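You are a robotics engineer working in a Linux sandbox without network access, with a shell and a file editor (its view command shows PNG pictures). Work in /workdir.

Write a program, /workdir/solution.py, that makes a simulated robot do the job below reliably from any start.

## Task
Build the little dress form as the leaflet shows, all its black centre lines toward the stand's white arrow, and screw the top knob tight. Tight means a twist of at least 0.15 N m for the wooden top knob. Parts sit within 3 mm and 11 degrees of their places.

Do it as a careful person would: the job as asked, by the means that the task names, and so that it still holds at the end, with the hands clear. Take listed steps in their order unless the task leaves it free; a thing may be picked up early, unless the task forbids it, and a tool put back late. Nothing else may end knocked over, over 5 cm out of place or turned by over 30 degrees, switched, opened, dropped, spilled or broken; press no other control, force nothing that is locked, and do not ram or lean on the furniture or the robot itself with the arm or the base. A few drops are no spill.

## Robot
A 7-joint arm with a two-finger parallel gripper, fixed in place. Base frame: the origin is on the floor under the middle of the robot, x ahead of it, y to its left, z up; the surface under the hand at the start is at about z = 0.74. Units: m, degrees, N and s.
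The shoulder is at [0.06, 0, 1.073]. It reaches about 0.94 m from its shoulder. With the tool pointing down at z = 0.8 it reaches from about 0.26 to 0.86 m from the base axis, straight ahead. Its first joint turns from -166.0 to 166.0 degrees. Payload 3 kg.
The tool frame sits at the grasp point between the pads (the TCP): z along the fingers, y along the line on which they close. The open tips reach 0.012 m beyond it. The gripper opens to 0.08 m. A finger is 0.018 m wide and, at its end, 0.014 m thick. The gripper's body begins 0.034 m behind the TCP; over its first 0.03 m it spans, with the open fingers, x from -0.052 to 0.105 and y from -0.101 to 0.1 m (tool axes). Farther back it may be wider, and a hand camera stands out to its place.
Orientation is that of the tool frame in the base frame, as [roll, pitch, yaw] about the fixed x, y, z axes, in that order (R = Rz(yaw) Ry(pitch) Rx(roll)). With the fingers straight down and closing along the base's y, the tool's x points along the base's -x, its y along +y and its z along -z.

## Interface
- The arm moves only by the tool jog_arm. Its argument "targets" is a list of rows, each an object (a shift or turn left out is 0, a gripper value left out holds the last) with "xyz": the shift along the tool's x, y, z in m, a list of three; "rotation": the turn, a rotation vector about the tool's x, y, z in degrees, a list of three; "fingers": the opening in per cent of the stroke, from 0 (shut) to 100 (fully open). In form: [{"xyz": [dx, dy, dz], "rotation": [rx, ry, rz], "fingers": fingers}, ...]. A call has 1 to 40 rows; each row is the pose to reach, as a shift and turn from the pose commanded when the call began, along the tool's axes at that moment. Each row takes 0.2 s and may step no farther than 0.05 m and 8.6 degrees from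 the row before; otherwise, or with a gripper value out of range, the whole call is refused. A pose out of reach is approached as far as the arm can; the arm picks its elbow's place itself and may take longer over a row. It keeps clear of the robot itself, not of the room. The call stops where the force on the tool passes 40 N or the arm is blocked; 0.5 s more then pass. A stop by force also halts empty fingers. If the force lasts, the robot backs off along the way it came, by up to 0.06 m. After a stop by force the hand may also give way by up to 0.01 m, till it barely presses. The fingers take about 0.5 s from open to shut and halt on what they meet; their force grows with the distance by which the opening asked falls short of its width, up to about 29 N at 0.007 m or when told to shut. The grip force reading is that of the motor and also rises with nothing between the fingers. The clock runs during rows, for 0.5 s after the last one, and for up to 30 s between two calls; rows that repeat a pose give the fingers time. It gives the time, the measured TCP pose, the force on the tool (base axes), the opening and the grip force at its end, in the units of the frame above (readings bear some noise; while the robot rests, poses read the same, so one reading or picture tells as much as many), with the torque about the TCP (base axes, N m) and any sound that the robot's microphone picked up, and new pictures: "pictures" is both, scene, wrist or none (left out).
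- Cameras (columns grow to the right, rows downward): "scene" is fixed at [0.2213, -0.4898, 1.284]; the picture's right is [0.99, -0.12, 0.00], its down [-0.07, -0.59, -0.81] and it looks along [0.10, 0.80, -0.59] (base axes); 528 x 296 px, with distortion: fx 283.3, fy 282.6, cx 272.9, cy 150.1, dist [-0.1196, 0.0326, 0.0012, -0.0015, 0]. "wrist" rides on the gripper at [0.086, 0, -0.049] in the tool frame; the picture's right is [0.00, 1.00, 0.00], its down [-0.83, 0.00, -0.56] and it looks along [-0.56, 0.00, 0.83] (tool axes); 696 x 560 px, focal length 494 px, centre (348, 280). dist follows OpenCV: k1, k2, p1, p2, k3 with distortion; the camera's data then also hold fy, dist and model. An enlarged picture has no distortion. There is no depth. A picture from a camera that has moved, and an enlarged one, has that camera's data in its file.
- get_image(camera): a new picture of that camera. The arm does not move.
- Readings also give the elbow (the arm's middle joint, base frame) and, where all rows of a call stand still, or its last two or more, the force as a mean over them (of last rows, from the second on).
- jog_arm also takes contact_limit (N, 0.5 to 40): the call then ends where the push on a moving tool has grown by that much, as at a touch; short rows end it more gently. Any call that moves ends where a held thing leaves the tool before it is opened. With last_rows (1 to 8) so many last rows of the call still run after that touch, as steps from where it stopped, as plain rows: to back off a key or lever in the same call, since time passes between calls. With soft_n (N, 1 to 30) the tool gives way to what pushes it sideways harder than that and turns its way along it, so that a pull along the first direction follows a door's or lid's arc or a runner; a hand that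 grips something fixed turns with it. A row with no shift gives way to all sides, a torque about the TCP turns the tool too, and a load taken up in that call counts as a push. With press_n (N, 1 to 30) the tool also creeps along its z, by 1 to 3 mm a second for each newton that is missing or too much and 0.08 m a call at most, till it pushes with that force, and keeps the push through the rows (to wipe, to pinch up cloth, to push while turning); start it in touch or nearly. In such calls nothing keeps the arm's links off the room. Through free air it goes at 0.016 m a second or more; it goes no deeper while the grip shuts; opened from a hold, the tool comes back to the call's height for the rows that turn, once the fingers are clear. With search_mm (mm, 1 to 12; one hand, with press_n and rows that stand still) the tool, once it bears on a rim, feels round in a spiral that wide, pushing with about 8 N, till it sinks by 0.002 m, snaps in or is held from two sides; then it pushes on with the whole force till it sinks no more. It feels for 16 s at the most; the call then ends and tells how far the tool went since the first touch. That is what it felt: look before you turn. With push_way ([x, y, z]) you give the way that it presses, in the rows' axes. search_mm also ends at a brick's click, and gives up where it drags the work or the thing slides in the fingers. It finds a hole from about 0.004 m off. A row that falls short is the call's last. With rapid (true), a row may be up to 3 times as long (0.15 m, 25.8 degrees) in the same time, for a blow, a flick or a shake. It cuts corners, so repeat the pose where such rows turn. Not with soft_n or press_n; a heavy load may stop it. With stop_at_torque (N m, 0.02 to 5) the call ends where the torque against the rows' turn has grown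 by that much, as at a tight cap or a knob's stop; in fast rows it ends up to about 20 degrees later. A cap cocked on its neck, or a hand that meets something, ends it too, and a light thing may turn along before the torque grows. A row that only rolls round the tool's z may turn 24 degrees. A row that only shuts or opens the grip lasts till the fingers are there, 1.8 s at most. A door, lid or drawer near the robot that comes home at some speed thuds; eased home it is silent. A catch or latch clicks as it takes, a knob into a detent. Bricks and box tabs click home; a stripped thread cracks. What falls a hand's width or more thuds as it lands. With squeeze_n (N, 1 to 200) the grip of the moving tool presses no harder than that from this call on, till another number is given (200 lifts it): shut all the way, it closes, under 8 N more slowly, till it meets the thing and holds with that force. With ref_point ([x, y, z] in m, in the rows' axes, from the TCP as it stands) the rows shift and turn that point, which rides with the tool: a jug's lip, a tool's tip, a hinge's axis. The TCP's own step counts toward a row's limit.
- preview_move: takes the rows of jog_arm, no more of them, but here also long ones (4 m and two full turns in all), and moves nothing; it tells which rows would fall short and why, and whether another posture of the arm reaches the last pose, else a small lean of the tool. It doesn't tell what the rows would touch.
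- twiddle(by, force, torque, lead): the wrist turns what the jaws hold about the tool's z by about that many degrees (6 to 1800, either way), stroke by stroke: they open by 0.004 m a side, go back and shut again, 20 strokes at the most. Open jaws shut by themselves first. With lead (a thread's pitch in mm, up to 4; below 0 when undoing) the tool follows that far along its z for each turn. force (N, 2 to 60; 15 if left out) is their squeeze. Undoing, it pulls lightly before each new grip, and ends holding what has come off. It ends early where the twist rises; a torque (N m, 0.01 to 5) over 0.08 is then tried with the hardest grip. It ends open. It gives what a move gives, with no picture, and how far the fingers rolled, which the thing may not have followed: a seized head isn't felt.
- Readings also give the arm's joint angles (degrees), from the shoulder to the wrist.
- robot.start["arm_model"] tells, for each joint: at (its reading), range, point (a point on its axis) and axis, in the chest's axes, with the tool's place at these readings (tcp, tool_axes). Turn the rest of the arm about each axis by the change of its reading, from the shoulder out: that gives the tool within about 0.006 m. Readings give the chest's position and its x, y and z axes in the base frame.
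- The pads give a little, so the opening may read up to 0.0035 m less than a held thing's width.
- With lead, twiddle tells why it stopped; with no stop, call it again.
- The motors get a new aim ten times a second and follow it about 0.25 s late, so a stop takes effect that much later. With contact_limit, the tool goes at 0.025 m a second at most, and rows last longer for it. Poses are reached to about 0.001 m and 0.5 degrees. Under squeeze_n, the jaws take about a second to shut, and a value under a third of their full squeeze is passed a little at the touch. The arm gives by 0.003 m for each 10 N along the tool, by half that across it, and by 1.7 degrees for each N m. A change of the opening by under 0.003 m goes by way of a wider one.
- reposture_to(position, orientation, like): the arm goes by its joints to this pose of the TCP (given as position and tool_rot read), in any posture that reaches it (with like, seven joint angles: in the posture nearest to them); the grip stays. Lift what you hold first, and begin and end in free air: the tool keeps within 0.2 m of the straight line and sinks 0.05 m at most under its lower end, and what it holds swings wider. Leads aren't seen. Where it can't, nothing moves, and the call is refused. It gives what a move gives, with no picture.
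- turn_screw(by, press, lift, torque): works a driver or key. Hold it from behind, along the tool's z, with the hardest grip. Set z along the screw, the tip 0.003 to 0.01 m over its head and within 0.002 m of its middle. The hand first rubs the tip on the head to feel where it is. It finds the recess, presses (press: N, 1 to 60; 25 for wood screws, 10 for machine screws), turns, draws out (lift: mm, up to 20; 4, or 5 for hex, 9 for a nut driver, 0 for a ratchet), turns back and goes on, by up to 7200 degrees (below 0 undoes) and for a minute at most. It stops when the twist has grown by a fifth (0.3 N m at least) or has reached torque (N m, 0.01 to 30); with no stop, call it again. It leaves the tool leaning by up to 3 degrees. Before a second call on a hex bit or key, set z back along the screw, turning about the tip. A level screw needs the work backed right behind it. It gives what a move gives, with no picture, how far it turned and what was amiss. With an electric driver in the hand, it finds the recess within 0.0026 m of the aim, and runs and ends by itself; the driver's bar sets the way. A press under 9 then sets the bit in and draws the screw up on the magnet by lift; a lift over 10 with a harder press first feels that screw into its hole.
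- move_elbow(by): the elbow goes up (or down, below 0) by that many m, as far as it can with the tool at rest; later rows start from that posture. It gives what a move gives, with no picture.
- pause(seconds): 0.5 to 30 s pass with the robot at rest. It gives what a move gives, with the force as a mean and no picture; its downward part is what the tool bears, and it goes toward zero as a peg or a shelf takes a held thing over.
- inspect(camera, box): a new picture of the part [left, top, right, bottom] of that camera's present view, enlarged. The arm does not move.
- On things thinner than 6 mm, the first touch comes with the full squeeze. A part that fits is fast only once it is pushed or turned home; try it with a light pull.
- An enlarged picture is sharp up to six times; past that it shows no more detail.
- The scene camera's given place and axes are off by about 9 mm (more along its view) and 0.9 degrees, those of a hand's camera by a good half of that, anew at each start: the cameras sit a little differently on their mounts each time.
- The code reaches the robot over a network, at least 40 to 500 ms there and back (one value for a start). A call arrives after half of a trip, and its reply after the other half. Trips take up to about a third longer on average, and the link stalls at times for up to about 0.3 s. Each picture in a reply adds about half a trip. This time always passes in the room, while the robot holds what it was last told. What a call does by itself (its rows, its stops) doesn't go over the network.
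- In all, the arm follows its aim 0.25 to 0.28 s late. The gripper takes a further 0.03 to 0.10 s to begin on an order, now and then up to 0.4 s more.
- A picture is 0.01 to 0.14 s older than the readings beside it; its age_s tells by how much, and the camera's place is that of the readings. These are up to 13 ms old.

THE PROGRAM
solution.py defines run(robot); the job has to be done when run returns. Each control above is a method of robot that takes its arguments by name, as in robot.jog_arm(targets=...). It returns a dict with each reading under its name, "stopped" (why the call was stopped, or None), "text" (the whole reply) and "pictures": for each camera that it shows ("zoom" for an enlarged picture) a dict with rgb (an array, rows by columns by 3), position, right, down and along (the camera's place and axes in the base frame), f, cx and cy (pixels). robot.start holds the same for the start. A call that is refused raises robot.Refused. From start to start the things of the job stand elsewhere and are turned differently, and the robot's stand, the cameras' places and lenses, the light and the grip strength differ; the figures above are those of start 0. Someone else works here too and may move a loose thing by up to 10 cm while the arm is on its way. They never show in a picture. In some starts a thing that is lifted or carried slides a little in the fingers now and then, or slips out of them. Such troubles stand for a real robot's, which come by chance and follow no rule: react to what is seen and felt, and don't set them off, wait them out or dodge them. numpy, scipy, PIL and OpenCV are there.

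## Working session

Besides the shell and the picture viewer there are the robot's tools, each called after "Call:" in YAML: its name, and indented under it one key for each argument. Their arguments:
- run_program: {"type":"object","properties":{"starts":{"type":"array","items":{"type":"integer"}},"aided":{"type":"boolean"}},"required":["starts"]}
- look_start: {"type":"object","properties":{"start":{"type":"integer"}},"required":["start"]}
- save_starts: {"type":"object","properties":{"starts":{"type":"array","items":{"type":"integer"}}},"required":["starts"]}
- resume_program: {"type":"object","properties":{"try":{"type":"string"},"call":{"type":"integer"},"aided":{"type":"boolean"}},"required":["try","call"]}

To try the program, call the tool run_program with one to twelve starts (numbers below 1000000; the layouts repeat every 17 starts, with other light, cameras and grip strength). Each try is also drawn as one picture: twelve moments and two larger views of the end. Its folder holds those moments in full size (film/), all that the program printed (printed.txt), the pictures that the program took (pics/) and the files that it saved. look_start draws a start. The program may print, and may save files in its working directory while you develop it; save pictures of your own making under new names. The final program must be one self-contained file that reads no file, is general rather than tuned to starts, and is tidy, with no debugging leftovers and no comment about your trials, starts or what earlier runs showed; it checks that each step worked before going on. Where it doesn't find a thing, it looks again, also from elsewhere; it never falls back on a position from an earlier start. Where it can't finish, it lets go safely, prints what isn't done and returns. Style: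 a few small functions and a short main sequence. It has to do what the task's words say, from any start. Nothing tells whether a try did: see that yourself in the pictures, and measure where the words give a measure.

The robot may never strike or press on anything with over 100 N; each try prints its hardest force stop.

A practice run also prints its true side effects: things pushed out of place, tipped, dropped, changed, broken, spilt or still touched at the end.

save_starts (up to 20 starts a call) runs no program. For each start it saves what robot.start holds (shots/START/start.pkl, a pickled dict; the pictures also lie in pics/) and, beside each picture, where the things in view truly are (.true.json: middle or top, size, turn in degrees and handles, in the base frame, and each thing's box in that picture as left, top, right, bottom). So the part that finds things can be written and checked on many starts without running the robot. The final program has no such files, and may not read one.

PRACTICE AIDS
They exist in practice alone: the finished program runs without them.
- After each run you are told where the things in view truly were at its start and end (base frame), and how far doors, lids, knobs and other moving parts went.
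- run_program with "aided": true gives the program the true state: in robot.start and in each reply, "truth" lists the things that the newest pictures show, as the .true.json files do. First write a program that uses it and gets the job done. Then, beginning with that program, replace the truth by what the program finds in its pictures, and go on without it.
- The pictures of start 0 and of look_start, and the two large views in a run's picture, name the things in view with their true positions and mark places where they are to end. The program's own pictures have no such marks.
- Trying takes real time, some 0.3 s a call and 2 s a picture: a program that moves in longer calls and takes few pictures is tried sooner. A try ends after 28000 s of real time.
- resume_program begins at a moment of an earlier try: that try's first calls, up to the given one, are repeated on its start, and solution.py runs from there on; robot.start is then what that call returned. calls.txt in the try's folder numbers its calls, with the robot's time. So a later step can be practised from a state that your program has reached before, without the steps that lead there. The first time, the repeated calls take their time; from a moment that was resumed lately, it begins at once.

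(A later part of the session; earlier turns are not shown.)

```bash
cd /workdir && cat src/e_reach.py src/f_hand.py
```

```text
# ---------------------------------------------------------------- where the arm can go

UPPER_ARM, FOREARM, LONGEST_SPAN = 0.3266, 0.3928, 0.713
TRAVEL_Z, ROOM, FAR = 1.075, 5 * MM, 0.031
HAND_BOXES = MM * np.array([
    [[-22, -102, -100], [22, 102, -34]], [[-54, -33, -100], [0, 33, -44]], [[-38, -102, -128], [32, 102, -82]],
    [[70, -18, -90], [111, 18, -48]], [[0, -15, -110], [100, 15, -74]], [[0, -30, -160], [90, 30, -107]]])
HAND_CORNERS = np.array([corner for box in HAND_BOXES for corner in itertools.product(*box.T)])


def finger_boxes(gap):
    boxes = MM * np.array([[[-9, 0, -12], [9, 16, 12]], [[-11, 0, -34], [11, 27, -12]]]) + [0, gap / 2, 0]
    return np.vstack([boxes, np.sort(boxes * [1, -1, 1], axis=1)])


def hand_pose(position, heading, lean=0):
    """Fingers down and the camera looking along `heading`; a lean swings the fingertips that way too."""
    return frame(position, [0, 0, heading]) @ frame(turn=[0, 180 - lean, 0])


def heading_of(pose):
    return bearing(pose[:3, 1]) - 90


def lean_of(pose):
    return -np.degrees(np.arcsin(pose[2, 0]))


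def polar(pose):
    """Distance and bearing from the arm's first joint."""
    offset = pose[:2, 3] - ARM_ROOT[:2]
    return np.linalg.norm(offset), bearing(offset)


def around_robot(radius, angle, z):
    return np.array([*(ARM_ROOT + radius * toward(angle))[:2], z])


class Posture:
    """The arm, elbow up, with the tool at a pose. The wrist sits beside the tool's axis, where it is square to the forearm."""
    SWIVELS = np.radians(np.arange(-99, 100, 3))[:, None]

    def __init__(self, pose):
        along, outward = pose[:3, 2], toward(polar(pose)[1])
        knuckle, inward = pose[:3, 3] - 0.207 * along, unit(outward @ along * along - outward)
        across = np.cross(along, inward)
        backs = np.cos(self.SWIVELS) * inward + np.sin(self.SWIVELS) * across
        sides = np.cos(self.SWIVELS) * across - np.sin(self.SWIVELS) * inward
        wrists = knuckle + 0.088 * backs
        spans = np.linalg.norm(wrists - ARM_ROOT, axis=1, keepdims=True)
        outs, aheads = (wrists - ARM_ROOT) / spans, np.minimum((UPPER_ARM ** 2 - FOREARM ** 2 + spans ** 2) / (2 * spans), UPPER_ARM)
        elbows = ARM_ROOT + aheads * outs + np.sqrt((UPPER_ARM ** 2 - aheads ** 2).clip(0)) * unit(UP - outs[:, 2:] * outs)
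        lines = unit(wrists - elbows)
        forearms = unit(lines - 0.215 * unit(UP - lines[:, 2:] * lines))
        best = np.argmin(abs(np.sum(sides * forearms, 1)) + 0.02 * abs(self.SWIVELS[:, 0]))
        back, side, wrist, elbow, forearm, (self.span,) = (each[best] for each in (backs, sides, wrists, elbows, forearms, spans))
        self.last_joint = wrap(-bearing(back @ pose[:3, :3]), -225)
        self.possible = 0.25 < self.span < LONGEST_SPAN and forearm @ back < 0.4 and -200 < self.last_joint < 110
        sway = 0.025 * abs(forearm[2])
        self.capsules = [(knuckle + 0.09 * along, knuckle - 0.04 * along, 0.047), (knuckle, wrist, 0.057 + sway),
                         (wrist, elbow, 0.06 + sway), (wrist + 0.075 * side, wrist + 0.07 * side - 0.18 * forearm, 0.056 + sway)]


def within_reach(pose):
    """The pose, drawn toward the robot as far as the arm's length calls for."""
    while Posture(pose).span > LONGEST_SPAN - 4 * MM and polar(pose)[0] > 0.4:
        pose = frame(-5 * MM * toward(polar(pose)[1])) @ pose
    return pose


def box_distance(boxes, points):
    """The least distance between the boxes and the points, as far as it is under FAR."""
    low, high = boxes[:, 0].min(0) - FAR, boxes[:, 1].max(0) + FAR
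    for axis in range(3):
        points = points[(points[:, axis] > low[axis]) & (points[:, axis] < high[axis])]
    outside = np.maximum(boxes[:, :1] - points, points - boxes[:, 1:]).clip(0)
    return np.sqrt(np.einsum('bpk,bpk->bp', outside, outside).min(initial=1))


def clearances(pose, gap, cloud):
    """How far each part of hand and arm stays from the points and the table; the fingers need less, so theirs counts more."""
    posture = Posture(pose)
    yield apply(pose, HAND_CORNERS)[:, 2].min() - TABLE_Z if posture.possible else -1.0
    local = apply(inverse(pose), cloud)
    yield box_distance(HAND_BOXES, local)
    yield 2.5 * box_distance(finger_boxes(gap), local)
    high = cloud[cloud[:, 2] > pose[2, 3]]
    for start, end, radius in posture.capsules:
        yield min(start[2], end[2]) - radius - TABLE_Z
        along, offsets = end - start, high - start
        offsets -= (offsets @ along / (along @ along)).clip(0, 1)[:, None] * along
        yield np.sqrt(np.einsum('pk,pk->p', offsets, offsets).min(initial=1)) - radius


def clearance(pose, gap, cloud):
    return min(clearances(pose, gap, cloud))


def between(start, goal, spin=0.0):
    """Poses one row apart, in a straight line to the goal; `spin` is the turn about the vertical."""
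    turn, shift = turn_of(inverse(start) @ frame(turn=[0, 0, -spin]) @ goal), goal[:3, 3] - start[:3, 3]
    count = int(max(np.linalg.norm(shift) / 0.033, (np.linalg.norm(turn) + abs(spin)) / 7.5)) + 1
    return [frame(start[:3, 3] + share * shift, [0, 0, share * spin]) @ frame(turn=turn_of(start)) @ frame(turn=share * turn)
            for share in np.arange(1, count + 1) / count]


def through(waypoints):
    return [pose for start, goal in zip(waypoints, waypoints[1:]) for pose in between(start, goal)]


def swing(start, goal, last_joint):
    """Poses in an arc around the robot, turning the way that the last joint allows."""
    (near, first), (far, last) = polar(start), polar(goal)
    rough = wrap(last - first) + last_joint - Posture(goal).last_joint
    poses = between(start, goal, rough + wrap(heading_of(goal) - heading_of(start) - rough))
    for share, pose in zip(np.arange(1, len(poses)) / len(poses), poses):
        pose[:2, 3] = around_robot(near + share * (far - near), first + share * wrap(last - first), 0)[:2]
    return [*map(within_reach, poses[:-1]), goal]


def at_height(pose, z):
    return raised(pose, z - pose[2, 3])


def way_up(pose, height=TRAVEL_Z):
    """Poses from this one to the travel height: straight up as far as the arm reaches, then inward too."""
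    height = max(height, pose[2, 3])
    straight = [p for z in np.linspace(pose[2, 3], height, 12) if Posture(p := at_height(pose, z)).span < LONGEST_SPAN - 2 * MM]
    return [*straight[-1:], within_reach(at_height(pose, height))]


# ---------------------------------------------------------------- moving the hand and taking pictures

def camera_pose(picture):
    axes = np.column_stack([picture['right'], picture['down'], picture['along']])
    return frame(picture['position'], Rotation.from_matrix(axes).as_rotvec(degrees=True))


class Hand:
    """The robot's tool, and its camera at the pose `mount` on it."""

    def __init__(self, robot):
        self.robot, self.reading = robot, robot.start
        self.mount, self.calibrated, self.holding, self.walls = None, False, False, np.zeros((0, 3))

    @property
    def pose(self):
        turn = Rotation.from_euler('xyz', self.reading['tool_rot'], degrees=True)
        return frame(self.reading['position'], turn.as_rotvec(degrees=True))

    @property
    def gap(self):
        return self.reading['finger_gap']

    @property
    def down(self):
        """Straight down, in the tool's axes."""
        return (-self.pose[2, :3]).tolist()

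    def note(self, reading):
        self.reading = reading
        if self.holding and self.gap < 4 * MM:
            self.holding = False
            raise Setback('it slipped out of the fingers')
        return reading['stopped']

    def call(self, control, **arguments):
        try:
            return self.note(getattr(self.robot, control)(**arguments))
        except self.robot.Refused as refusal:
            raise Setback(f'a move was refused: {refusal}') from None

    def follow(self, poses, **options):
        """Goes through the poses; tells why it stopped, if it did."""
        for first in range(0, len(poses), 20):
            steps = [inverse(self.pose) @ pose for pose in poses[first:first + 20]]
            rows = [{'xyz': step[:3, 3].tolist(), 'rotation': turn_of(step).tolist()} for step in steps]
            if stopped := self.call('jog_arm', targets=rows, **options):
                return stopped
        return None

    def glide(self, poses):
        """Goes through poses in free air."""
        stopped = self.follow(poses)
        if np.linalg.norm(self.pose[:3, 3] - poses[-1][:3, 3]) > 8 * MM:
            raise Setback(f'the hand did not get through: {stopped}')

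    def move(self, *waypoints):
        self.glide(through([self.pose, *waypoints]))

    def settle(self, goal):
        """Moves, and corrects what the move left over sideways."""
        self.move(goal)
        for _ in range(5):
            if distance(self.pose, goal) > 0.5 * MM:
                self.move(frame(goal[:3, 3] - self.pose[:3, 3]) @ self.pose)

    def lower(self, z, force=3):
        """Goes straight down to that height or till it feels that force; returns how much of the way is left."""
        self.follow(between(self.pose, at_height(self.pose, z)), contact_limit=force)
        return self.pose[2, 3] - z

    def set_down(self, z):
        """Lowers a load till it stands, which it should at that height; the last millimetres slowly."""
        if self.lower(z + 3 * MM, 4) < 2 * MM:
            self.follow([raised(self.pose, -0.5 * MM * row) for row in range(1, 12)], contact_limit=4)

    def feel_in(self):
        """Presses down gently and feels round till what it holds sinks in."""
        self.follow([self.pose] * 3, press_n=4, search_mm=4, push_way=self.down)

    def rise(self, height=TRAVEL_Z):
        if self.pose[2, 3] < height - 5 * MM:
            self.move(*way_up(self.pose, height))

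    def travel(self, goal):
        """Goes over everything to a pose; near a wall it does its turning over the middle of the table."""
        self.rise()
        joint = self.reading['joint angles'][6]
        poses = swing(self.pose, goal, joint)
        if min(clearance(pose, self.gap, self.walls) for pose in poses) < min(0.02, clearance(goal, self.gap, self.walls)):
            middle = around_robot(0.45, 50, max(self.pose[2, 3], goal[2, 3]))
            before, after = (hand_pose(middle, 50 - np.clip(angle, -190, 100)) for angle in (joint, Posture(goal).last_joint))
            poses = swing(self.pose, before, joint) + swing(before, after, joint) + swing(after, goal, Posture(after).last_joint)
        for stretch in np.array_split(poses, len(poses) // 16 + 1):
            self.glide(stretch)
            self.straighten()

    def straighten(self):
        """Brings the elbow back over the line from shoulder to hand, if it has wandered aside."""
        _, shoulder, twist, elbow, _, wrist, _ = self.reading['joint angles']
        if abs(twist) > 18:
            like = [float(polar(self.pose)[1]), shoulder, 0, elbow, 0, wrist, float(Posture(self.pose).last_joint)]
            with suppress(self.robot.Refused):
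                self.note(self.robot.reposture_to(position=self.reading['position'], orientation=self.reading['tool_rot'], like=like))

    def open(self, gap=0.08):
        self.holding = False
        self.call('jog_arm', targets=[{'fingers': float(min(100, gap / 0.0008))}] * 2)

    def grip(self, width):
        self.call('jog_arm', targets=[{'fingers': 0}])
        if not 0.85 * width - 2 * MM < self.gap < width + 3 * MM:
            found = self.gap
            self.open(max(width, found) + 0.016)
            raise Setback(f'the fingers closed to {found / MM:.0f} mm, not {width / MM:.0f}')
        self.holding = True

    def look(self):
        """A view from the hand camera, once the arm has come to rest."""
        self.call('jog_arm', targets=[{}] * 3, pictures='wrist')
        picture = self.reading['pictures']['wrist']
        if self.mount is None:
            self.mount = inverse(self.pose) @ camera_pose(picture)
        view = View(tones(picture['rgb']), np.ones(picture['rgb'].shape[:2], np.uint8), self.pose @ self.mount,
                    picture['f'], np.array([picture['cx'], picture['cy']]) - 0.5)
        slack = np.array([[-1], [1]]) * (1.5 * MM if self.calibrated else 6 * MM)
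        for box in finger_boxes(self.gap) + slack:
            corners = apply(self.pose, list(itertools.product(*box.T)))
            cv2.fillConvexPoly(view.seen, cv2.convexHull(view.pixels(corners).astype(np.int32)), 0)
        return view
```

```bash
cd /workdir && cat src/g_bench.py
```

```text
# ---------------------------------------------------------------- the parts, and what is known of the bench

@dataclass
class Part:
    """The height of a part's seat on the stand, and how it is held (mm and degrees, in its own axes)."""
    seat: float
    fingertips: float
    headings: tuple
    middle: float = 0.0


ANY, SQUARE, ACROSS = tuple(range(0, 360, 15)), (0, 90, 180, 270), (90, 270)
LENGTHWISE = (180, 165, 195, 0, 15, -15, 152, 208, 28, -28)
PARTS = {
    'brass ring': Part(50, -3, ANY), 'hip': Part(56, 18, ACROSS), 'waist': Part(92, 14, ACROSS),
    'rib': Part(124, 10, ACROSS), 'chest': Part(152, 14, ACROSS), 'shoulder': Part(184, 4, ACROSS),
    'neck': Part(214, 5, SQUARE), 'steel ring': Part(234, -3, SQUARE), 'knob': Part(240, 9, ANY),
    **dict.fromkeys(ARMS, Part(209, -28, LENGTHWISE, middle=26))}
STEPS = tuple(PARTS)
PARTS.update({'stand': Part(0, 208, SQUARE), 'arm rest': Part(0, 142, (0, 180)), 'ring rest': Part(0, 2, LENGTHWISE[:6], middle=6)})
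RINGS, RESTS = ('brass ring', 'steel ring'), ('arm rest', 'ring rest')
ROUND, SLABS = (*RINGS, 'knob'), STEPS[1:6]
HANGING = frame(turn=[0, 2.2, 0])
AS_DELIVERED = {
    'brass ring': ('ring rest', frame([-32 * MM, 0, 8 * MM])),
    'steel ring': ('ring rest', frame([37.5 * MM, 0, 8 * MM])),
    'first arm': ('arm rest', frame([17 * MM, 0, 160 * MM]) @ HANGING),
    'second arm': ('arm rest', frame([-17 * MM, 0, 160 * MM], [0, 0, 180]) @ HANGING)}
FACINGS = {**dict.fromkeys(PARTS, (0, 180)), **dict.fromkeys(ROUND + ARMS, (0,)),
           'neck': SQUARE, 'stand': range(0, 360, 20), 'arm rest': (0, 90)}
LIES = {**dict.fromkeys(STEPS, [(0, 0), (180, 0), (90, 0)]), **dict.fromkeys(RINGS, [(0, 0)]),
        **dict.fromkeys(ARMS, [(88, 105), (88, -105), (88, 0)]), 'knob': [(0, 0), (180, 0), (162, 0), (90, 0)]}
SURE, LIKELY, FAINT = 0.5, 0.36, 0.3


def sag(name):
    return HANGING if name in ARMS else np.eye(4)


def overviews(angles):
    """Hand poses that look out over the table from near the robot."""
    return [hand_pose(around_robot(0.45, angle, 1.2), angle, -15) for angle in angles]


def back_views(angles):
    """Hand poses that look down on the far side of the table."""
    return [hand_pose(around_robot(0.66, angle, 1.2), angle + 180, -22) for angle in angles]


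def close_views(thing, headings=None):
    """Hand poses that look down on a thing, from three sides unless headings are given."""
    spot = at_height(thing.pivot, TABLE_Z + 0.34)
    headings = headings or polar(spot)[1] + np.array([-95, 20, 140])
    return [within_reach(hand_pose(spot[:3, 3] + 0.025 * toward(heading), heading, -5)) for heading in headings]


class Bench:
    """Where the things are, which of them carries which, and what else is in the way."""

    def __init__(self, hand):
        self.hand, self.table, self.fixtures = hand, None, None
        self.things = {name: Thing(shape, np.eye(4)) for name, shape in SHAPES.items()}
        self.carriers, self.found, self.homes, self.tight = {}, set(), {}, False
        for name, (carrier, pose) in AS_DELIVERED.items():
            self.carriers[name], self.things[name].pose = carrier, pose

    def copy(self):
        twin = copy.copy(self)
        twin.things = {name: replace(thing) for name, thing in self.things.items()}
        twin.carriers, twin.found = dict(self.carriers), set(self.found)
        return twin

    def group(self, name):
        """The names of a thing and of what it carries."""
        return [name] + [rider for rider, carrier in self.carriers.items() if carrier == name]

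    def whole(self, name):
        """A thing and what it carries, as one."""
        base, *riders = (self.things[member] for member in self.group(name))
        loads = [(rider.shape, inverse(base.pose) @ rider.pose) for rider in riders]
        return Thing(base.shape.carrying(loads) if loads else base.shape, base.pose)

    def put(self, name, pose):
        step = pose @ inverse(self.things[name].pose)
        for member in self.group(name):
            self.things[member].pose = step @ self.things[member].pose

    def loosen(self, name):
        """Notes that a thing has left its place."""
        self.carriers.pop(name, None)
        self.found.discard(name)

    def is_found(self, name):
        return self.carriers.get(name, name) in self.found

    def is_fitted(self, name):
        return self.carriers.get(name) == 'stand'

    def has_fallen(self, name):
        return name not in self.carriers and tilt(self.things[name].pose) > 30

    def others(self, *names):
        """The things that have been found, but for these."""
        return [thing for name, thing in self.things.items() if name not in names and self.is_found(name)]

    def standing(self):
        return [name for name in self.things if name not in self.carriers]

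    def seats(self, name):
        """The poses in which a part may sit on the form."""
        if name in ARMS:
            return [self.things['shoulder'].pose @ frame(turn=[0, 0, 90 + 180 * ARMS.index(name)]) @ frame([43 * MM, 0, 25 * MM])]
        seat = raised(self.things['stand'].pose, PARTS[name].seat * MM)
        return [seat @ frame(turn=[0, 0, turn]) for turn in {'brass ring': SQUARE, 'steel ring': ANY[::2], 'knob': ANY[::2]}.get(name, [0])]

    def rest_places(self, name):
        """The free places for a part on its rest."""
        rest = AS_DELIVERED.get(name, [None])[0]
        places = [self.things[rest].pose @ AS_DELIVERED[twin][1] for twin in (ARMS if name in ARMS else [name]) if rest in self.found]
        return [place for place in places if all(distance(place, thing.pose) > 0.01 for thing in self.others(name))]

    def play_of(self, name, sideways=20, upward=0):
        """How a thing may differ from where it is expected: mm along, and degrees about, its own axes."""
        if tilt(self.things[name].pose) > 4:
            return ON_TABLE
        return (0.2, 0.2, upward, 0.2, 0.2, 3) if name in ARMS else (sideways, sideways, upward, 0, 0, 20 * (name not in ROUND))

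    def look_from(self, poses):
        views = []
        for pose in poses:
            if clearance(pose, self.hand.gap, self.hand.walls) > 0.02:
                self.hand.travel(pose)
                views.append(self.hand.look())
        return views

    def confirm(self, name, views, play=None, pivot=None, enough=LIKELY, facings=(0,)):
        """Whether the views show the thing about where it was; if so, its pose is corrected."""
        thing = best_facing(self.whole(name), facings, views, FINE, play or self.play_of(name), self.others(*self.group(name)), pivot)
        if thing.agreement > enough:
            self.put(name, thing.pose)
        return thing.agreement > enough

    def confirm_on(self, name, carrier, place, views):
        """Whether the views show the part at that place on a carrier; if so, it is noted as carried."""
        part = self.things[name]
        part.pose, self.carriers[name] = place, carrier
        if self.confirm(carrier, views):
            place = part.pose
            if self.confirm(name, views, self.play_of(name, 0.15, 5) if carrier == 'stand' else None, None, FAINT, FACINGS[name]):
                miss = inverse(place) @ part.pose
                if abs(miss[2, 3]) < (8 if name == 'knob' else 4) * MM and np.linalg.norm(turn_of(miss)) < 11:
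                    part.pose = at_height(part.pose, place[2, 3])
                    self.found.add(carrier)
                    return True
        self.loosen(name)
        return False

    def calibrate(self, things, views, stages):
        """Finds how the camera sits on its mount, from things that the views show from several sides."""
        shift = adjust(things, views, stages, camera_play=CAMERA_PLAY)
        self.hand.mount = self.hand.mount @ shift
        for view in views:
            view.camera = view.camera @ shift

    def seek_on_table(self, names, views):
        """Seeks things among whatever covers the cloth."""
        table = Table(views, self.others())
        blobs = blobs_in(table.covered)
        options = [(name, best_facing(thing, FACINGS[name], views, ROUGH)) for name in names
                   for thing in candidates(Thing(self.whole(name).shape, np.eye(4)), blobs, views, table.cloth, name in ROUND)]
        for name, thing in sorted(options, key=lambda option: -option[1].agreement):
            taken = any(distance(thing.pose, other.pose) < 0.02 for other in self.others())
            if name not in self.found and thing.agreement > SURE and not taken:
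                self.put(name, thing.pose)
                self.found.add(name)

    def fit_stray(self, name, thing, views, stages):
        """The part fitted to the views from about that pose, also turned end for end."""
        ends = [thing.pose] if tilt(thing.pose) < 30 else [thing.pose, thing.spun(180)]
        return most_evident(best_facing(Thing(thing.shape, pose), FACINGS[name], views, stages,
                                        ON_TABLE if name in ROUND else TUMBLED, self.others()) for pose in ends)

    def likeliest_lies(self, name, blobs, views, cloth):
        """A part fitted to the views in all ways in which it may lie (tipped and rolled) at the blobs, the likeliest first."""
        lies = [self.things[name].resting(frame(turn=[0, tip, 0]) @ frame(turn=[0, 0, roll])) for tip, roll in LIES[name]]
        options = [self.fit_stray(name, thing, views, ROUGH) for lie in lies for thing in candidates(lie, blobs, views, cloth)]
        options = [thing for thing in options if all(distance(thing.pivot, other.pivot) > 0.02 for other in self.others())]
        return sorted((thing for thing in options if thing.agreement > LIKELY), key=lambda thing: -thing.evidence)

    def seek_stray(self, name, views):
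        """Seeks a part that may lie any way up, with a close look at what resembles it most."""
        table = Table(views, self.others())
        blobs = [(spot, min(width, 0.02)) for spot, width in blobs_in(table.painted(views, SHAPES[name].colours[1]), table.covered)
                 if all(distance(frame(spot), other.pose) > 0.025 for other in self.others())]
        for first in self.likeliest_lies(name, blobs, views, table.cloth)[:1]:
            close = self.look_from(close_views(first))
            views += close
            near = [blob for blob in blobs if distance(frame(blob[0]), first.pivot) < 0.06]
            options = [first, *self.likeliest_lies(name, near, close or views, table.cloth)[:3]]
            thing = most_evident(self.fit_stray(name, option, views, FINE) for option in options)
            if thing.agreement > SURE:
                is_flat = tilt(thing.pose) < 4 and thing.place[2] < TABLE_Z + 4 * MM
                self.put(name, upright(thing.place, TABLE_Z, bearing(thing.pose[:, 0])) if is_flat else thing.pose)
                self.found.add(name)

    def seek_part(self, name, views):
        """Seeks a part on the form, on its rest, and wherever it may have fallen."""
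        places = [(AS_DELIVERED[name][0], place) for place in self.rest_places(name)]
        if self.table and all(map(self.is_fitted, STEPS[:STEPS.index(name)])):
            places.insert(0, ('stand', self.seats(name)[0] @ sag(name)))
        if not any(self.confirm_on(name, carrier, place, views) for carrier, place in places) and self.table:
            self.seek_stray(name, views)

    def recognise(self, views):
        """Seeks what is missing, and tells whether all is found. The arms are alike: one that hangs counts as the first."""
        self.seek_on_table([name for name in self.standing() if name not in self.found and name not in (STEPS if self.table else ARMS)], views)
        self.found |= {name for name in ('stand', *RESTS) if self.table and name not in self.found and self.confirm(name, views)}
        for name, (rest, _) in AS_DELIVERED.items():
            if self.carriers.get(name) == rest and rest in self.found and not (self.is_found('first arm') and self.confirm(name, views)):
                self.loosen(name)
        for name in STEPS:
            if name not in self.carriers and name not in self.found:
                self.seek_part(name, views)
        return all(map(self.is_found, self.things))

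    def first_calibration(self, views):
        """Adds close views of the stand, and calibrates the camera on it."""
        table = Table(views)
        stands = list(candidates(Thing(SHAPES['stand'], np.eye(4)), blobs_in(table.covered), views, table.cloth))
        if not stands:
            raise Setback('the stand is not to be seen')
        stand = max(stands, key=lambda thing: thing.agreement)
        views += self.look_from(close_views(stand))
        self.calibrate([stand], views, WIDE + FINE)
        self.hand.calibrated = True

    def survey(self):
        """Looks over the whole table, and from further places while something is missing."""
        views = self.look_from(overviews((10, 50, 90)))
        if not self.hand.calibrated:
            self.hand.walls = Table(views).walls()
        views += self.look_from(back_views((85, 50, 15)))
        if not self.hand.calibrated:
            self.first_calibration(views)
        elif self.table:
            views += self.look_from(close_views(self.things['stand']))
        self.found -= {name for name in self.found if not self.confirm(name, views, enough=SURE)}
        further = [overviews((108, 70, 30, -15)), back_views((0, 32, 68, 105))]
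        while not self.recognise(views) and further:
            views += self.look_from(further.pop(0))
        wholes = {name: self.whole(name) for name in self.found}
        self.calibrate(list(wholes.values()), views, FINE)
        for name, whole in wholes.items():
            self.put(name, whole.pose)
        self.table = Table(views, self.others())
        self.hand.walls = self.table.walls()
        self.fixtures = np.vstack([self.hand.walls, self.table.clutter()])
```

```bash
cd /workdir && cat src/h_plan.py; cat dev/build.sh dev/trace.py dev/show.sh dev/brief.sh dev/x_right.py
```

```text
# ---------------------------------------------------------------- choosing grips and ways

LEANS = (0, -8, 8, -15, 15, -22, 22, -28, 28, -35, 35, -42, 42)
SLANTS = (-22, -28, -35, -15, -42, -8, 0)
COMPROMISES = ((12 * MM, LEANS[:3], SLANTS[:3]), (8 * MM, LEANS[:7], SLANTS[:5]), (ROOM, LEANS[:9], SLANTS))
SIDESTEPS = ((12, 0), (2, 0), (2, 55), (2, -55))
LIFT, HIGH_TRAVEL_Z, STUD_Z = 0.045, 1.19, TABLE_Z + 249 * MM
SHORT_SLIDE, LONGEST_SLIDE, PEG_LENGTH = 0.03, 0.094, 0.02
LOW_LIFTS = (0.012, 0.028, 0.055)
ANY_TURN, TURNS = (0, 45, -45, 90, -90, 135, -135), {'stand': [0], 'arm rest': [0, 20, -20]}


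def pinched(shape, grip):
    """Where a shape begins and ends between the pads, along the tool's y."""
    x, y, z = apply(inverse(grip), shape.cloud).T
    inside = y[(abs(x) < 9 * MM) & (z > -14 * MM) & (z < 11 * MM)]
    return np.array([inside.min(), inside.max()] if len(inside) else [0, 0])


def opening(shape, grip):
    """How far the fingers open for a grip; not at all where they only press on top."""
    width = np.ptp(pinched(shape, grip))
    return width and width + 0.016


def holds(part, leans):
    """Poses of the tool in a thing's axes, with the fingers' lowest corner at the height that the part calls for."""
    return [hand_pose(MM * np.array([part.middle, 0, part.fingertips + toward(abs(lean)) @ [12, 9, 0]]), heading, lean)
            for lean in leans for heading in part.headings]


def lying_holds(bench, name, leans, spot=None):
    """Level grips on a part that has fallen over, along it or at one spot. A section on its edge is taken by its faces."""
    thing = bench.things[name]
    front, _, top = thing.pose[:3, :3].T
    across = front if tilt(thing.pose) > 135 else top if name in SLABS else np.cross(UP, top)
    site = upright(thing.middle if spot is None else spot, max(thing.cloud[:, 2].min(), TABLE_Z), bearing(across))
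    length, height = np.ptp(apply(inverse(site), thing.cloud), axis=0)[1:]
    heights = (0.3, 0.55) if name in SLABS else (0.07,) if name in ARMS else (0.07, 0.3)
    for lean, up, along in itertools.product(leans, heights, (0, -0.16, 0.16, -0.32, 0.32) if spot is None else [0]):
        for pose in holds(Part(0, up * height / MM, ACROSS), [lean]):
            tool = site @ frame([0, along * length, 0]) @ pose
            grip = inverse(thing.pose) @ tool
            ends = pinched(thing.shape, grip)
            if apply(tool, HAND_CORNERS)[:, 2].min() > TABLE_Z + ROOM and np.ptp(ends) > 0.012 \
                    and box_distance(HAND_BOXES, apply(inverse(grip), thing.shape.cloud)) > 4 * MM:
                yield grip @ frame([0, ends.mean(), 0])


def threading_grips(bench, name, leans, slants):
    """Grips for a part, each with how far over its seat the hand must let it go.

    The palm stops on the stud. A slanted hand, set off a little, takes the post between its body
    and its camera instead, and so can follow the low parts much farther down.
    """
    part = replace(PARTS[name], fingertips=max(PARTS[name].fingertips, 1.5 + (TABLE_Z - bench.things[name].place[2]) / MM))
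    over_seat = STUD_Z - TABLE_Z - part.seat * MM
    grips = [(grip, over_seat - grip[2, 3] - 0.027) for grip in holds(part, [0] if name == 'knob' else leans)]
    if grips[0][1] > SHORT_SLIDE:
        grips[:0] = [(frame(MM * toward(-slant) @ [19, -34, 0] * toward(heading_of(grip)) + 0.009 * toward(heading_of(grip))) @ grip,
                      over_seat - grip[2, 3] - (85.5 - 0.26 * slant) * MM) for slant in slants for grip in holds(part, [slant])]
    return [(grip, max(slide, 3.5 * MM * (name in RINGS))) for grip, slide in grips if slide < LONGEST_SLIDE]


def dragging_holds(bench, name):
    """Poses of the closed fingers on top of a thing."""
    thing = bench.things[name]
    if name in ('stand', 'arm rest', 'knob', *ARMS):
        return []
    if name == 'ring rest':
        return holds(PARTS[name], LEANS[:5])
    top = max(z for x, y, z in apply(inverse(thing.pivot), thing.cloud) if np.hypot(x, y) < 0.015)
    return [inverse(thing.pose) @ thing.pivot @ pose for pose in holds(Part(0, top / MM, ANY), LEANS)]


def lifting_holds(bench, name):
    """Grips for lifting a thing: the stand's are on what sticks out at its top, the arm rest's also lean sideways."""
    part = PARTS[name]
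    if bench.has_fallen(name):
        return list(lying_holds(bench, name, LEANS))
    if name == 'stand' and bench.is_fitted('knob'):
        part = replace(PARTS['knob'], fingertips=PARTS['knob'].seat + PARTS['knob'].fingertips)
    elif name == 'stand':
        part = replace(part, fingertips=max(part.fingertips, 2 + PARTS[next(itertools.filterfalse(bench.is_fitted, STEPS))].seat))
    rolls = (0, 6, -6) if name == 'arm rest' else [] if name in ('ring rest', *RINGS) else [0]
    return [grip @ frame(turn=[roll, 0, 0]) for roll in rolls for grip in holds(part, LEANS)]


class Space:
    """The free space for the hand with a thing, among all other things but those named."""

    def __init__(self, bench, name, ignored=()):
        self.name, self.shape = name, bench.whole(name).shape
        self.load = self.shape.cloud[::5]
        self.travel_z = HIGH_TRAVEL_Z if name in ARMS or bench.has_fallen(name) else TRAVEL_Z
        self.cloud = np.vstack([bench.fixtures] + [thing.cloud for thing in bench.others(*bench.group(name), *ignored)])
        self.cloud = self.cloud[np.argsort(self.cloud[:, 2])]
        self.tree = cKDTree(self.cloud, balanced_tree=False)

    def room_around(self, points):
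        return self.tree.query(points, distance_upper_bound=FAR)[0].min()

    def is_clear(self, poses, grip, need, loaded=False):
        """Whether the hand, open for that grip, has that much room at these poses; if loaded, the thing too."""
        gap = opening(self.shape, grip)
        for pose in poses:
            cloud = self.cloud[np.searchsorted(self.cloud[:, 2], pose[2, 3] - 0.03 - 0.0012 * (180 - tilt(pose))):]
            if any(room < need for room in clearances(pose, gap, cloud)):
                return False
            if loaded and self.room_around(apply(pose @ inverse(grip), self.load)) < need - 2 * MM:
                return False
        return True

    def way(self, pose, grip, need):
        """Waypoints from the hold on the thing at that pose up to the travel height; None if there is no room."""
        at, lifted = pose @ grip, raised(pose @ grip, LIFT)
        if self.is_clear([at, lifted, raised(at, LIFT / 3), raised(lifted, -LIFT / 3)], grip, need):
            for step in SIDESTEPS if self.name in ARMS else [(0, 0)]:
                beside = frame(MM * pose[:3, :2] @ step * [1, 1, 0]) @ lifted
                onward = [beside, *way_up(beside, self.travel_z)]
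                if self.is_clear([beside, *through(onward)], grip, need, self.name in STEPS):
                    return [at, lifted, *onward]
        return None


@dataclass
class Fitting:
    """A grip, the room that it has, the number of the seat, how far over it the grip ends, and the ways up from both ends."""
    grip: np.ndarray
    need: float
    seat: int
    slide: float
    way_in: list
    way_out: list = None


def over_stud(seat, grip):
    """The pose of a part just over the stud, tipped so far that it does not hide the stand from the camera."""
    tip = frame(turn=[0, min(0, lean_of(grip) + 22), 0])
    return at_height(seat, STUD_Z + 0.02) @ grip @ tip @ inverse(grip)


def releases(shape, grip, fall_cost):
    """Ways to let a part go over the origin, each with its cost: how far the part is from upright, and from the table."""
    fingers = [corner for box in finger_boxes(opening(shape, grip)) for corner in itertools.product(*box.T)]
    for lean, roll in [(lean, 0) for lean in range(-60, 61, 4)] + [(0, roll) for roll in (-46, -40, 40, 46)]:
        tool = hand_pose((0, 0, 0), 0, lean) @ frame(turn=[roll, 0, 0])
        part = tool @ inverse(grip)
        standing = -apply(part, shape.cloud[::5])[:, 2].min()
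        height = max(standing, 7 * MM - apply(tool, HAND_CORNERS)[:, 2].min(), 3 * MM - apply(tool, fingers)[:, 2].min())
        yield max(tilt(part), 8) + fall_cost * (height - standing) / MM + 0.05 * abs(lean), raised(part, height)


def open_spots(bench, space):
    """The places on the table with the most room around them."""
    spots = [around_robot(radius, angle, TABLE_Z) for radius in (0.38, 0.45, 0.52, 0.59) for angle in range(5, 96, 6)]
    spots = [spot for spot in spots if bench.table.holds([spot + 0.08 * toward(angle) for angle in ANY])]
    return sorted(spots, key=lambda spot: -space.tree.query(spot + 0.02 * UP)[0])[:12]


def rightings(bench, name):
    """The grips with which a fallen part can be turned toward upright, or an arm hung on its rest; best first."""
    thing, space = bench.things[name], Space(bench, name)
    if name in ARMS:
        grips = lying_holds(bench, name, (-40, -45, -35, -50, -30, 27, -25), apply(thing.pose, MM * np.array([17, 0, 3])))
        places = [raised(place @ inverse(HANGING), PEG_LENGTH) for place in bench.rest_places(name)]
        options = [(grip, places) for grip in grips if abs(lean_of(inverse(HANGING) @ grip)) < 66 and grip[2, 2] < 0]
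    else:
        costs = sorted(((*min(releases(thing.shape, grip, 0.25 if name in SLABS else 1.2), key=lambda option: option[0]), grip)
                        for grip in lying_holds(bench, name, range(-60, 61, 6))), key=lambda option: option[0])
        sites = [upright(spot, TABLE_Z, heading) for spot in open_spots(bench, space) for heading in ANY[::2]]
        options = [(grip, [site @ pose for site in sites]) for cost, pose, grip in costs if cost < costs[0][0] + 7]
    for grip, places in options:
        ways = ((number, space.way(place, grip, ROOM)) for number, place in enumerate(places))
        for number, way in itertools.islice(filter(lambda option: option[1], ways), 1):
            yield Fitting(grip, ROOM, number, 0, way)


def seatings(bench, name, compromises=COMPROMISES):
    """The grips with which a part can be brought to a seat, best first."""
    space, seats = Space(bench, name, [] if name in ARMS else bench.group('stand')), list(enumerate(bench.seats(name)))
    for need, leans, slants in compromises:
        grips = [(grip, 0) for grip in holds(PARTS[name], leans)] if name in ARMS else threading_grips(bench, name, leans, slants)
        for grip, slide in grips:
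            for number, seat in sorted(seats, key=lambda option: abs(Posture(option[1] @ grip).last_joint + 120)):
                entry = seat if name in ARMS else raised(over_stud(seat, grip), -LIFT)
                if space.is_clear([raised(seat, slide) @ grip], grip, need) and (way := space.way(entry, grip, need)):
                    yield Fitting(grip, need, number, slide, way)
                    break


def next_moves(bench, name, compromises=COMPROMISES):
    return rightings(bench, name) if bench.has_fallen(name) else seatings(bench, name, compromises)


def fittings(bench, name, options, least=ROOM):
    """Those of the options with which the part can also be picked up."""
    space = Space(bench, name, ['ring rest'] if name in RINGS else [])
    for option in options:
        if way := space.way(bench.things[name].pose, option.grip, max(least, option.need)):
            yield replace(option, way_out=way)


def other_places(bench, space, turns):
    """Free places on the table for a thing, the nearest first."""
    name, thing = space.name, bench.things[space.name]
    for radius in (0, 0.02, 0.04, 0.06, 0.08, 0.1, 0.13, 0.16, 0.2, 0.24, 0.28, 0.33, 0.39, 0.46):
        for turn, angle in itertools.product(turns, ANY[::1 if radius > 0.07 else 2 if radius else len(ANY)]):
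            place = frame(radius * toward(polar(thing.pose)[1] + 180 + angle)) @ thing.spun(turn)
            points = apply(place, space.load)
            if (radius or turn) and bench.table.holds(points) and space.room_around(points) > (0.02 if name == 'stand' else 0.012):
                yield place


@dataclass
class Shift:
    """A thing, the hold on it, the way up from there, how high it is lifted (0: dragged) and its new place."""
    name: str
    hold: np.ndarray
    way: list
    lift: float
    place: np.ndarray


def plan_shift(bench, name, suits, screen=lambda later: True):
    """The shift to the nearest place that passes the quick screening and suits; None if there is none."""
    start, later, space = bench.things[name].pose, bench.copy(), Space(bench, name)
    for grips, lifts, turns in ((lifting_holds, LOW_LIFTS, TURNS.get(name, ANY_TURN)), (dragging_holds, [0], [0])):
        options = ((hold, space.way(start, hold, need)) for need in (0.012, ROOM) for hold in grips(bench, name))
        options = list(itertools.islice(((hold, way) for hold, way in options if way), 6))
        for place in other_places(bench, space, turns) if options else []:
            later.put(name, place)
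            shifts = (Shift(name, hold, way, lift, place) for hold, way in options if space.way(place, hold, ROOM) for lift in lifts
                      if space.is_clear(through([raised(place @ hold, lift), raised(start @ hold, lift)]), hold, ROOM, True))
            if screen(later) and (shift := next(shifts, None)) and suits(later):
                return shift
    return None


def can_lift(bench, name, need, ignored=()):
    space = Space(bench, name, ignored)
    return any(space.way(bench.things[name].pose, hold, need) for hold in lifting_holds(bench, name))


def plan_room(bench, name):
    """The shift of a part, or of a rest, that makes room to take the part; None if there is none."""
    options, fallen = list(next_moves(bench, name, COMPROMISES[-1:])), bench.has_fallen(name)
    if fallen and not can_lift(bench, name, ROOM) and can_lift(bench, name, ROOM, bench.group('arm rest')):
        return plan_shift(bench, 'arm rest', lambda later: can_lift(later, name, ROOM))
    if options:
        spare = ROOM if fallen else 8 * MM
        return plan_shift(bench, bench.carriers.get(name, name), lambda later: any(fittings(later, name, options, spare)))
    return plan_shift(bench, 'arm rest', lambda later: any(rightings(later, name))) if fallen and name in ARMS else None


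def has_elbow_room(bench, farthest):
    """Whether the stand is well within reach, and the hand can turn round above it."""
    stand = bench.things['stand']
    return 0.33 < polar(stand.pose)[0] < farthest and np.linalg.norm((bench.hand.walls - stand.place)[:, :2], axis=1).min() > 0.125


def can_take(bench, name, least):
    """Whether there is room to fit a part, at once or after a shift; for a fallen one, to lift it."""
    if bench.has_fallen(name):
        return can_lift(bench, name, least, bench.group('arm rest'))
    return any(fittings(bench, name, seatings(bench, name, COMPROMISES[-1:]), least)) or bool(plan_room(bench, name))


def leaves_room(bench, least, excused):
    """Whether the growing form leaves the hand room to fit all parts, but for a number that are excused."""
    later, stages = bench.copy(), []
    for name in itertools.filterfalse(bench.is_fitted, STEPS):
        if bench.is_found(name):
            stages.append((distance(bench.things[name].pose, bench.things['stand'].pose), name, later.copy()))
        later.things[name].pose, later.carriers[name] = later.seats(name)[0], 'stand'
    stuck = (name for _, name, stage in sorted(stages) if not can_take(stage, name, least))
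    return len(list(itertools.islice(stuck, excused + 1))) <= excused
#!/bin/bash
# build.sh [dev [extra.py ...]]   (dev/state.py RUN:CALL... writes dev/states.py for resume_program)
cd /workdir; cat src/*.py > solution.py
if [ "$1" = dev ]; then shift; cat dev/trace.py "$@" >> solution.py; fi
python3 -m py_compile solution.py && wc -l solution.py; rm -rf __pycache__


# ================= dev tracing (not part of the final program)
import pickle as _pickle, time as _time, traceback as _traceback
_LOG = {'views': [], 'events': [], 'calls': []}
_NAMES = {'hip section': 'hip', 'waist section': 'waist', 'rib section': 'rib', 'chest section': 'chest', 'shoulder section': 'shoulder', 'neck section': 'neck', 'wooden top knob': 'knob', 'form stand': 'stand', 'brass seat ring': 'brass ring', 'steel neck ring': 'steel ring', 'ring rest': 'ring rest', 'arm rest': 'arm rest', 'padded arm': 'arm'}
_TRUTH = []
def _p(pose): return f"({pose[0,3]*1e3:.1f},{pose[1,3]*1e3:.1f},{pose[2,3]*1e3:.1f}) yaw {bearing(pose[:,0]):.1f} tilt {tilt(pose):.1f}"
def _err(name, pose):
    c = [t for t in _TRUTH if _NAMES.get(t['name']) == ('arm' if name in ARMS else name)]
    if not c: return ''
    mid = apply(pose, [16.6 * MM if name in ARMS else 0, 0, -.065 if name in ARMS else 0])
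    t = min(c, key=lambda t: np.hypot(*(mid[:2] - t['centre'][:2])))
    z = t['foot_top_z'][1] - .007 if name in ARMS else t['foot_top_z'][0]
    return f" | err {np.round((mid[:2] - t['centre'][:2]) * 1e3, 1)} dz {(pose[2,3]-z)*1e3:.1f} dyaw {wrap(bearing(pose[:,0]) - t['yaw'] + (0 if 'rest' in name or name in ARMS else 90)):.1f} ttilt {t['tilt']}"
_call0, _look0, _confirm0, _survey0, _run0, _cal0, _rec0 = Hand.call, Hand.look, Bench.confirm, Bench.survey, run, Bench.calibrate, Bench.recognise
_N, _M0 = [0], []
def _call(self, control, **a):
    _N[0] += 1
    try: return _call0(self, control, **a)
    finally:
        r = self.reading; _LOG['calls'].append((control, a, {k: v for k, v in r.items() if k not in ('pictures', 'truth')}))
        if 'pictures' in a or (control == 'jog_arm' and len(a) == 1 and not r['stopped'] and 'heard' not in r['text'] and a['targets'][0].get('fingers') != 0): pass
        else: print(f"    #{_N[0]} t={r['t']:.0f} {control} { {k: v for k, v in a.items() if k not in ('targets', 'push_way')} } p={np.round(np.array(r['position'])*1e3,1).tolist()} F={r['contact_force']} M={r['moment']} gap={r['finger_gap']} j7={r['joint angles'][6]} {r.get('heard', '')} stop={(r['stopped'] or '').split('; the commanded')[0].replace('the force on the tool changed by as much as was asked', 'contact')}")
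def _look(self):
    v = _look0(self); pic = self.reading['pictures']['wrist']; v.number = len(_LOG['views']); _M0.append(self.mount)
    if self.reading.get('truth') is not None: _TRUTH[:] = self.reading['truth']
    _LOG['views'].append(dict(pic={**pic, 'rgb': cv2.imencode('.jpg', pic['rgb'], [cv2.IMWRITE_JPEG_QUALITY, 97, cv2.IMWRITE_JPEG_SAMPLING_FACTOR, cv2.IMWRITE_JPEG_SAMPLING_FACTOR_444])[1]}, pose=self.pose, gap=self.gap, mount=self.mount, call=_N[0], truth=self.reading.get('truth'), seen=np.packbits(v.seen)))
    _LOG['views'][-1]['tooled'] = True
    return v
def _state(self): return dict(poses={n: t.pose for n, t in self.things.items()}, carriers=dict(self.carriers), found=set(self.found), mount=self.hand.mount, homes=dict(self.homes))
_RESUME, _init0 = [], Bench.__init__
def _init(self, hand):
    _init0(self, hand)
    for st in sorted(_RESUME, key=lambda st: np.abs(np.subtract(st['joints'], hand.reading['joint angles'])).sum())[:1]:
        if np.abs(np.subtract(st['joints'], hand.reading['joint angles'])).sum() > 25: _RESUME.clear(); break
        print('RESUME', st['tag'])
        self.carriers, self.found, self.homes, hand.mount, hand.calibrated = dict(st['carriers']), set(st['found']), dict(st['homes']), st['mount'], True
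        for n, p in st['poses'].items(): self.things[n].pose = p
        self.table = Table.__new__(Table); self.table.pose, self.table.size = st['table']; hand.walls = self.table.walls(); self.tight = self.is_fitted('knob')
Bench.__init__ = _init
_adjust0, _LAST = adjust, [None]
def adjust(things, *a, **k):
    _LAST[0] = things; return _adjust0(things, *a, **k)
_bf0 = best_facing
def best_facing(*a):
    t = _bf0(*a); _LAST[0] = [t]; return t
_co0 = carry_out
def carry_out(b, s):
    if s: print('SHIFT', s.name, _p(b.things[s.name].pose), '->', _p(s.place), 'lift', s.lift, 'lean', round(180-tilt(s.hold)))
    _co0(b, s); print('SHIFTED', _p(b.things[s.name].pose))
_cf0 = choose_fitting
def choose_fitting(b, n, a):
    f = _cf0(b, n, a); print('FIT', n, 'lean', round(-np.degrees(np.arcsin(f.grip[2, 0]))), 'heading', round(heading_of(f.grip)), 'need', f.need, 'slide', round(f.slide*1e3), *(['RIGHT', round(lean_of(f.way_out[0])), '->', round(lean_of(f.way_in[0])), _p(f.way_in[0] @ inverse(f.grip))] if b.has_fallen(n) else [])); return f
def _confirm(self, name, views, *a, **k):
    before = _state(self); ok = _confirm0(self, name, views, *a, **k); t = _LAST[0][0]
    d = inverse(before['poses'][name]) @ t.pose
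    _LOG['events'].append(dict(kind='confirm', name=name, views=[v.number for v in views], args=(a, k), before=before, pose=t.pose, ok=ok))
    print(f"  e{len(_LOG['events'])-1} #{_N[0]} confirm {name} v{[v.number for v in views][-3:]} {'ok' if ok else 'NO'} {t.agreement:.2f} {_p(t.pose)} step {np.round(d[:3,3]*1e3,1)} {np.round(turn_of(d),1)}{_err(name, t.pose)}")
    return ok
def _cal(self, things, views, stages):
    _cal0(self, things, views, stages); m = inverse(_M0[0]) @ self.hand.mount
    print('  mount', np.round(m[:3, 3] * 1e3, 2), np.round(turn_of(m), 2), len(views), 'views', [round(float(t.agreement), 2) for t in things])
def _rec(self, views):
    m = _rec0(self, views); print('  missing', m); return m
def _survey(self):
    n = len(_LOG['views']); t0 = _time.process_time()
    try: _survey0(self)
    finally: _LOG['events'].append(dict(kind='survey', views=list(range(n, len(_LOG['views']))), before=_state(self)))
    print(f'  e{len(_LOG["events"])-1} survey {_time.process_time()-t0:.0f}s table', _p(self.table.pose), self.table.size.round(3))
_ss0 = Bench.seek_stray
def _ss(self, name, views):
    _ss0(self, name, views); print('STRAY', name, name in self.found, _p(self.things[name].pose), 'mid', np.round(self.things[name].middle * 1e3))
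    for t in _TRUTH:
        if _NAMES.get(t['name']) == ('arm' if name in ARMS else name): print('   truth', t['centre'], t['tilt'])
Bench.seek_stray = _ss
_str0 = Hand.straighten
def _str(self):
    r = self.reading
    try: _str0(self)
    finally:
        if self.reading is not r: _N[0] += 1; _LOG['calls'].append(('reposture_to', {}, {k: v for k, v in self.reading.items() if k not in ('pictures', 'truth')}))
        elif abs(r['joint angles'][2]) > 18: _N[0] += 1; _LOG['calls'].append(('refused', {}, _LOG['calls'][-1][2])); print('    reposture refused', r['joint angles'])
Hand.straighten = _str
Hand.call, Hand.look, Bench.confirm, Bench.survey, Bench.calibrate, Bench.recognise = _call, _look, _confirm, _survey, _cal, _rec
def run(robot):
    _LOG['start'] = {k: v for k, v in robot.start.items() if k != 'pictures'}
    try: _run0(robot)
    except Exception: _traceback.print_exc(); print('CRASH', _traceback.format_exc()[-600:])
    print(' ' * 2500)
    _pickle.dump(_LOG, open('log.pkl', 'wb'))
#!/bin/bash
# show.sh run pattern : compact log
grep -v "^  e.*v\[[0-9]*, .* ok \|^ *$\|missing True" /workdir/runs/$1/printed.txt | sed -e 's/ confirm//; s/ tilt 0.0//; s/ ttilt 0$//; s/jog_arm //; s/ M=\[[^]]*\]//; s/ stop=$//; s/stopped in row//; s/  */ /g' | cut -c1-${W:-190}
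#!/bin/bash
for d in /workdir/runs/$1*; do echo "== $(basename $d)"; grep -E "^(SHIFT|CRASH|Not done|The |[a-z ]+: )|NO 0|stop=.*(40|force on|blocked|left the|short|reach|gave up|slid)" $d/printed.txt | sed -e 's/ confirm//; s/ tilt 0.0//; s/ ttilt 0$//; s/jog_arm //; s/ M=\[[^]]*\]//; s/stopped in row//; s/  */ /g' | cut -c1-${W:-170}; done

def _drop(bench, name, rng):
    hand, space = bench.hand, Space(bench, name)
    for grip in holds(PARTS[name], LEANS[:7]):
        if way := space.way(bench.things[name].pose, grip, ROOM): break
    else: return print('skip', name)
    pick(bench, name, grip, way)
    hand.move(raised(hand.pose, LIFT), *way[2:])
    spot = open_spots(bench, space)[int(rng.integers(0, 8))]
    hand.travel(hand_pose([*spot[:2], 1.1], heading_of(hand.pose), 0))
    hand.holding = False
    steps = [frame([0, 0, 0], [0, 0, 0])] * 2 + [frame([0.01 * k, 0.005 * k, 0], [0, 3 * k, 0]) for k in range(1, 6)]
    hand.call('jog_arm', targets=[{'xyz': s[:3, 3].tolist(), 'rotation': turn_of(s).tolist(), 'fingers': 100 * (i >= 3)} for i, s in enumerate(steps)])
    bench.put(name, upright(spot, TABLE_Z, 0) @ frame([0, 0, .012], [0, 90, 0])); bench.found.add(name)
    print('dropped', name)

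place_stand = lambda bench: None
def _run0(robot):
    bench = Bench(Hand(robot)); bench.survey(); names = SLABS + ('knob',)
    if not _RESUME:
        rng = np.random.default_rng(int(abs(robot.start['position'][0]) * 1e5)); names = ('first arm', 'knob')
        for name in (*ARMS, 'knob'):
            try: _drop(bench, name, rng)
            except Setback as s: print(name, s); withdraw(bench.hand)
        bench.found -= {*ARMS, 'knob'}
        print('MARK', _N[0]); _LOG['mark'] = (len(_LOG['views']), _N[0], _state(bench))
        bench.survey()
    for name in names:
        for attempt in range(3):
            if not (bench.is_found(name) and bench.has_fallen(name)): break
            try: install(bench, name, 0)
            except Setback as s:
                print(f'{name}: {s}')
                if 'no room' in str(s): break
                withdraw(bench.hand); bench.survey()
```

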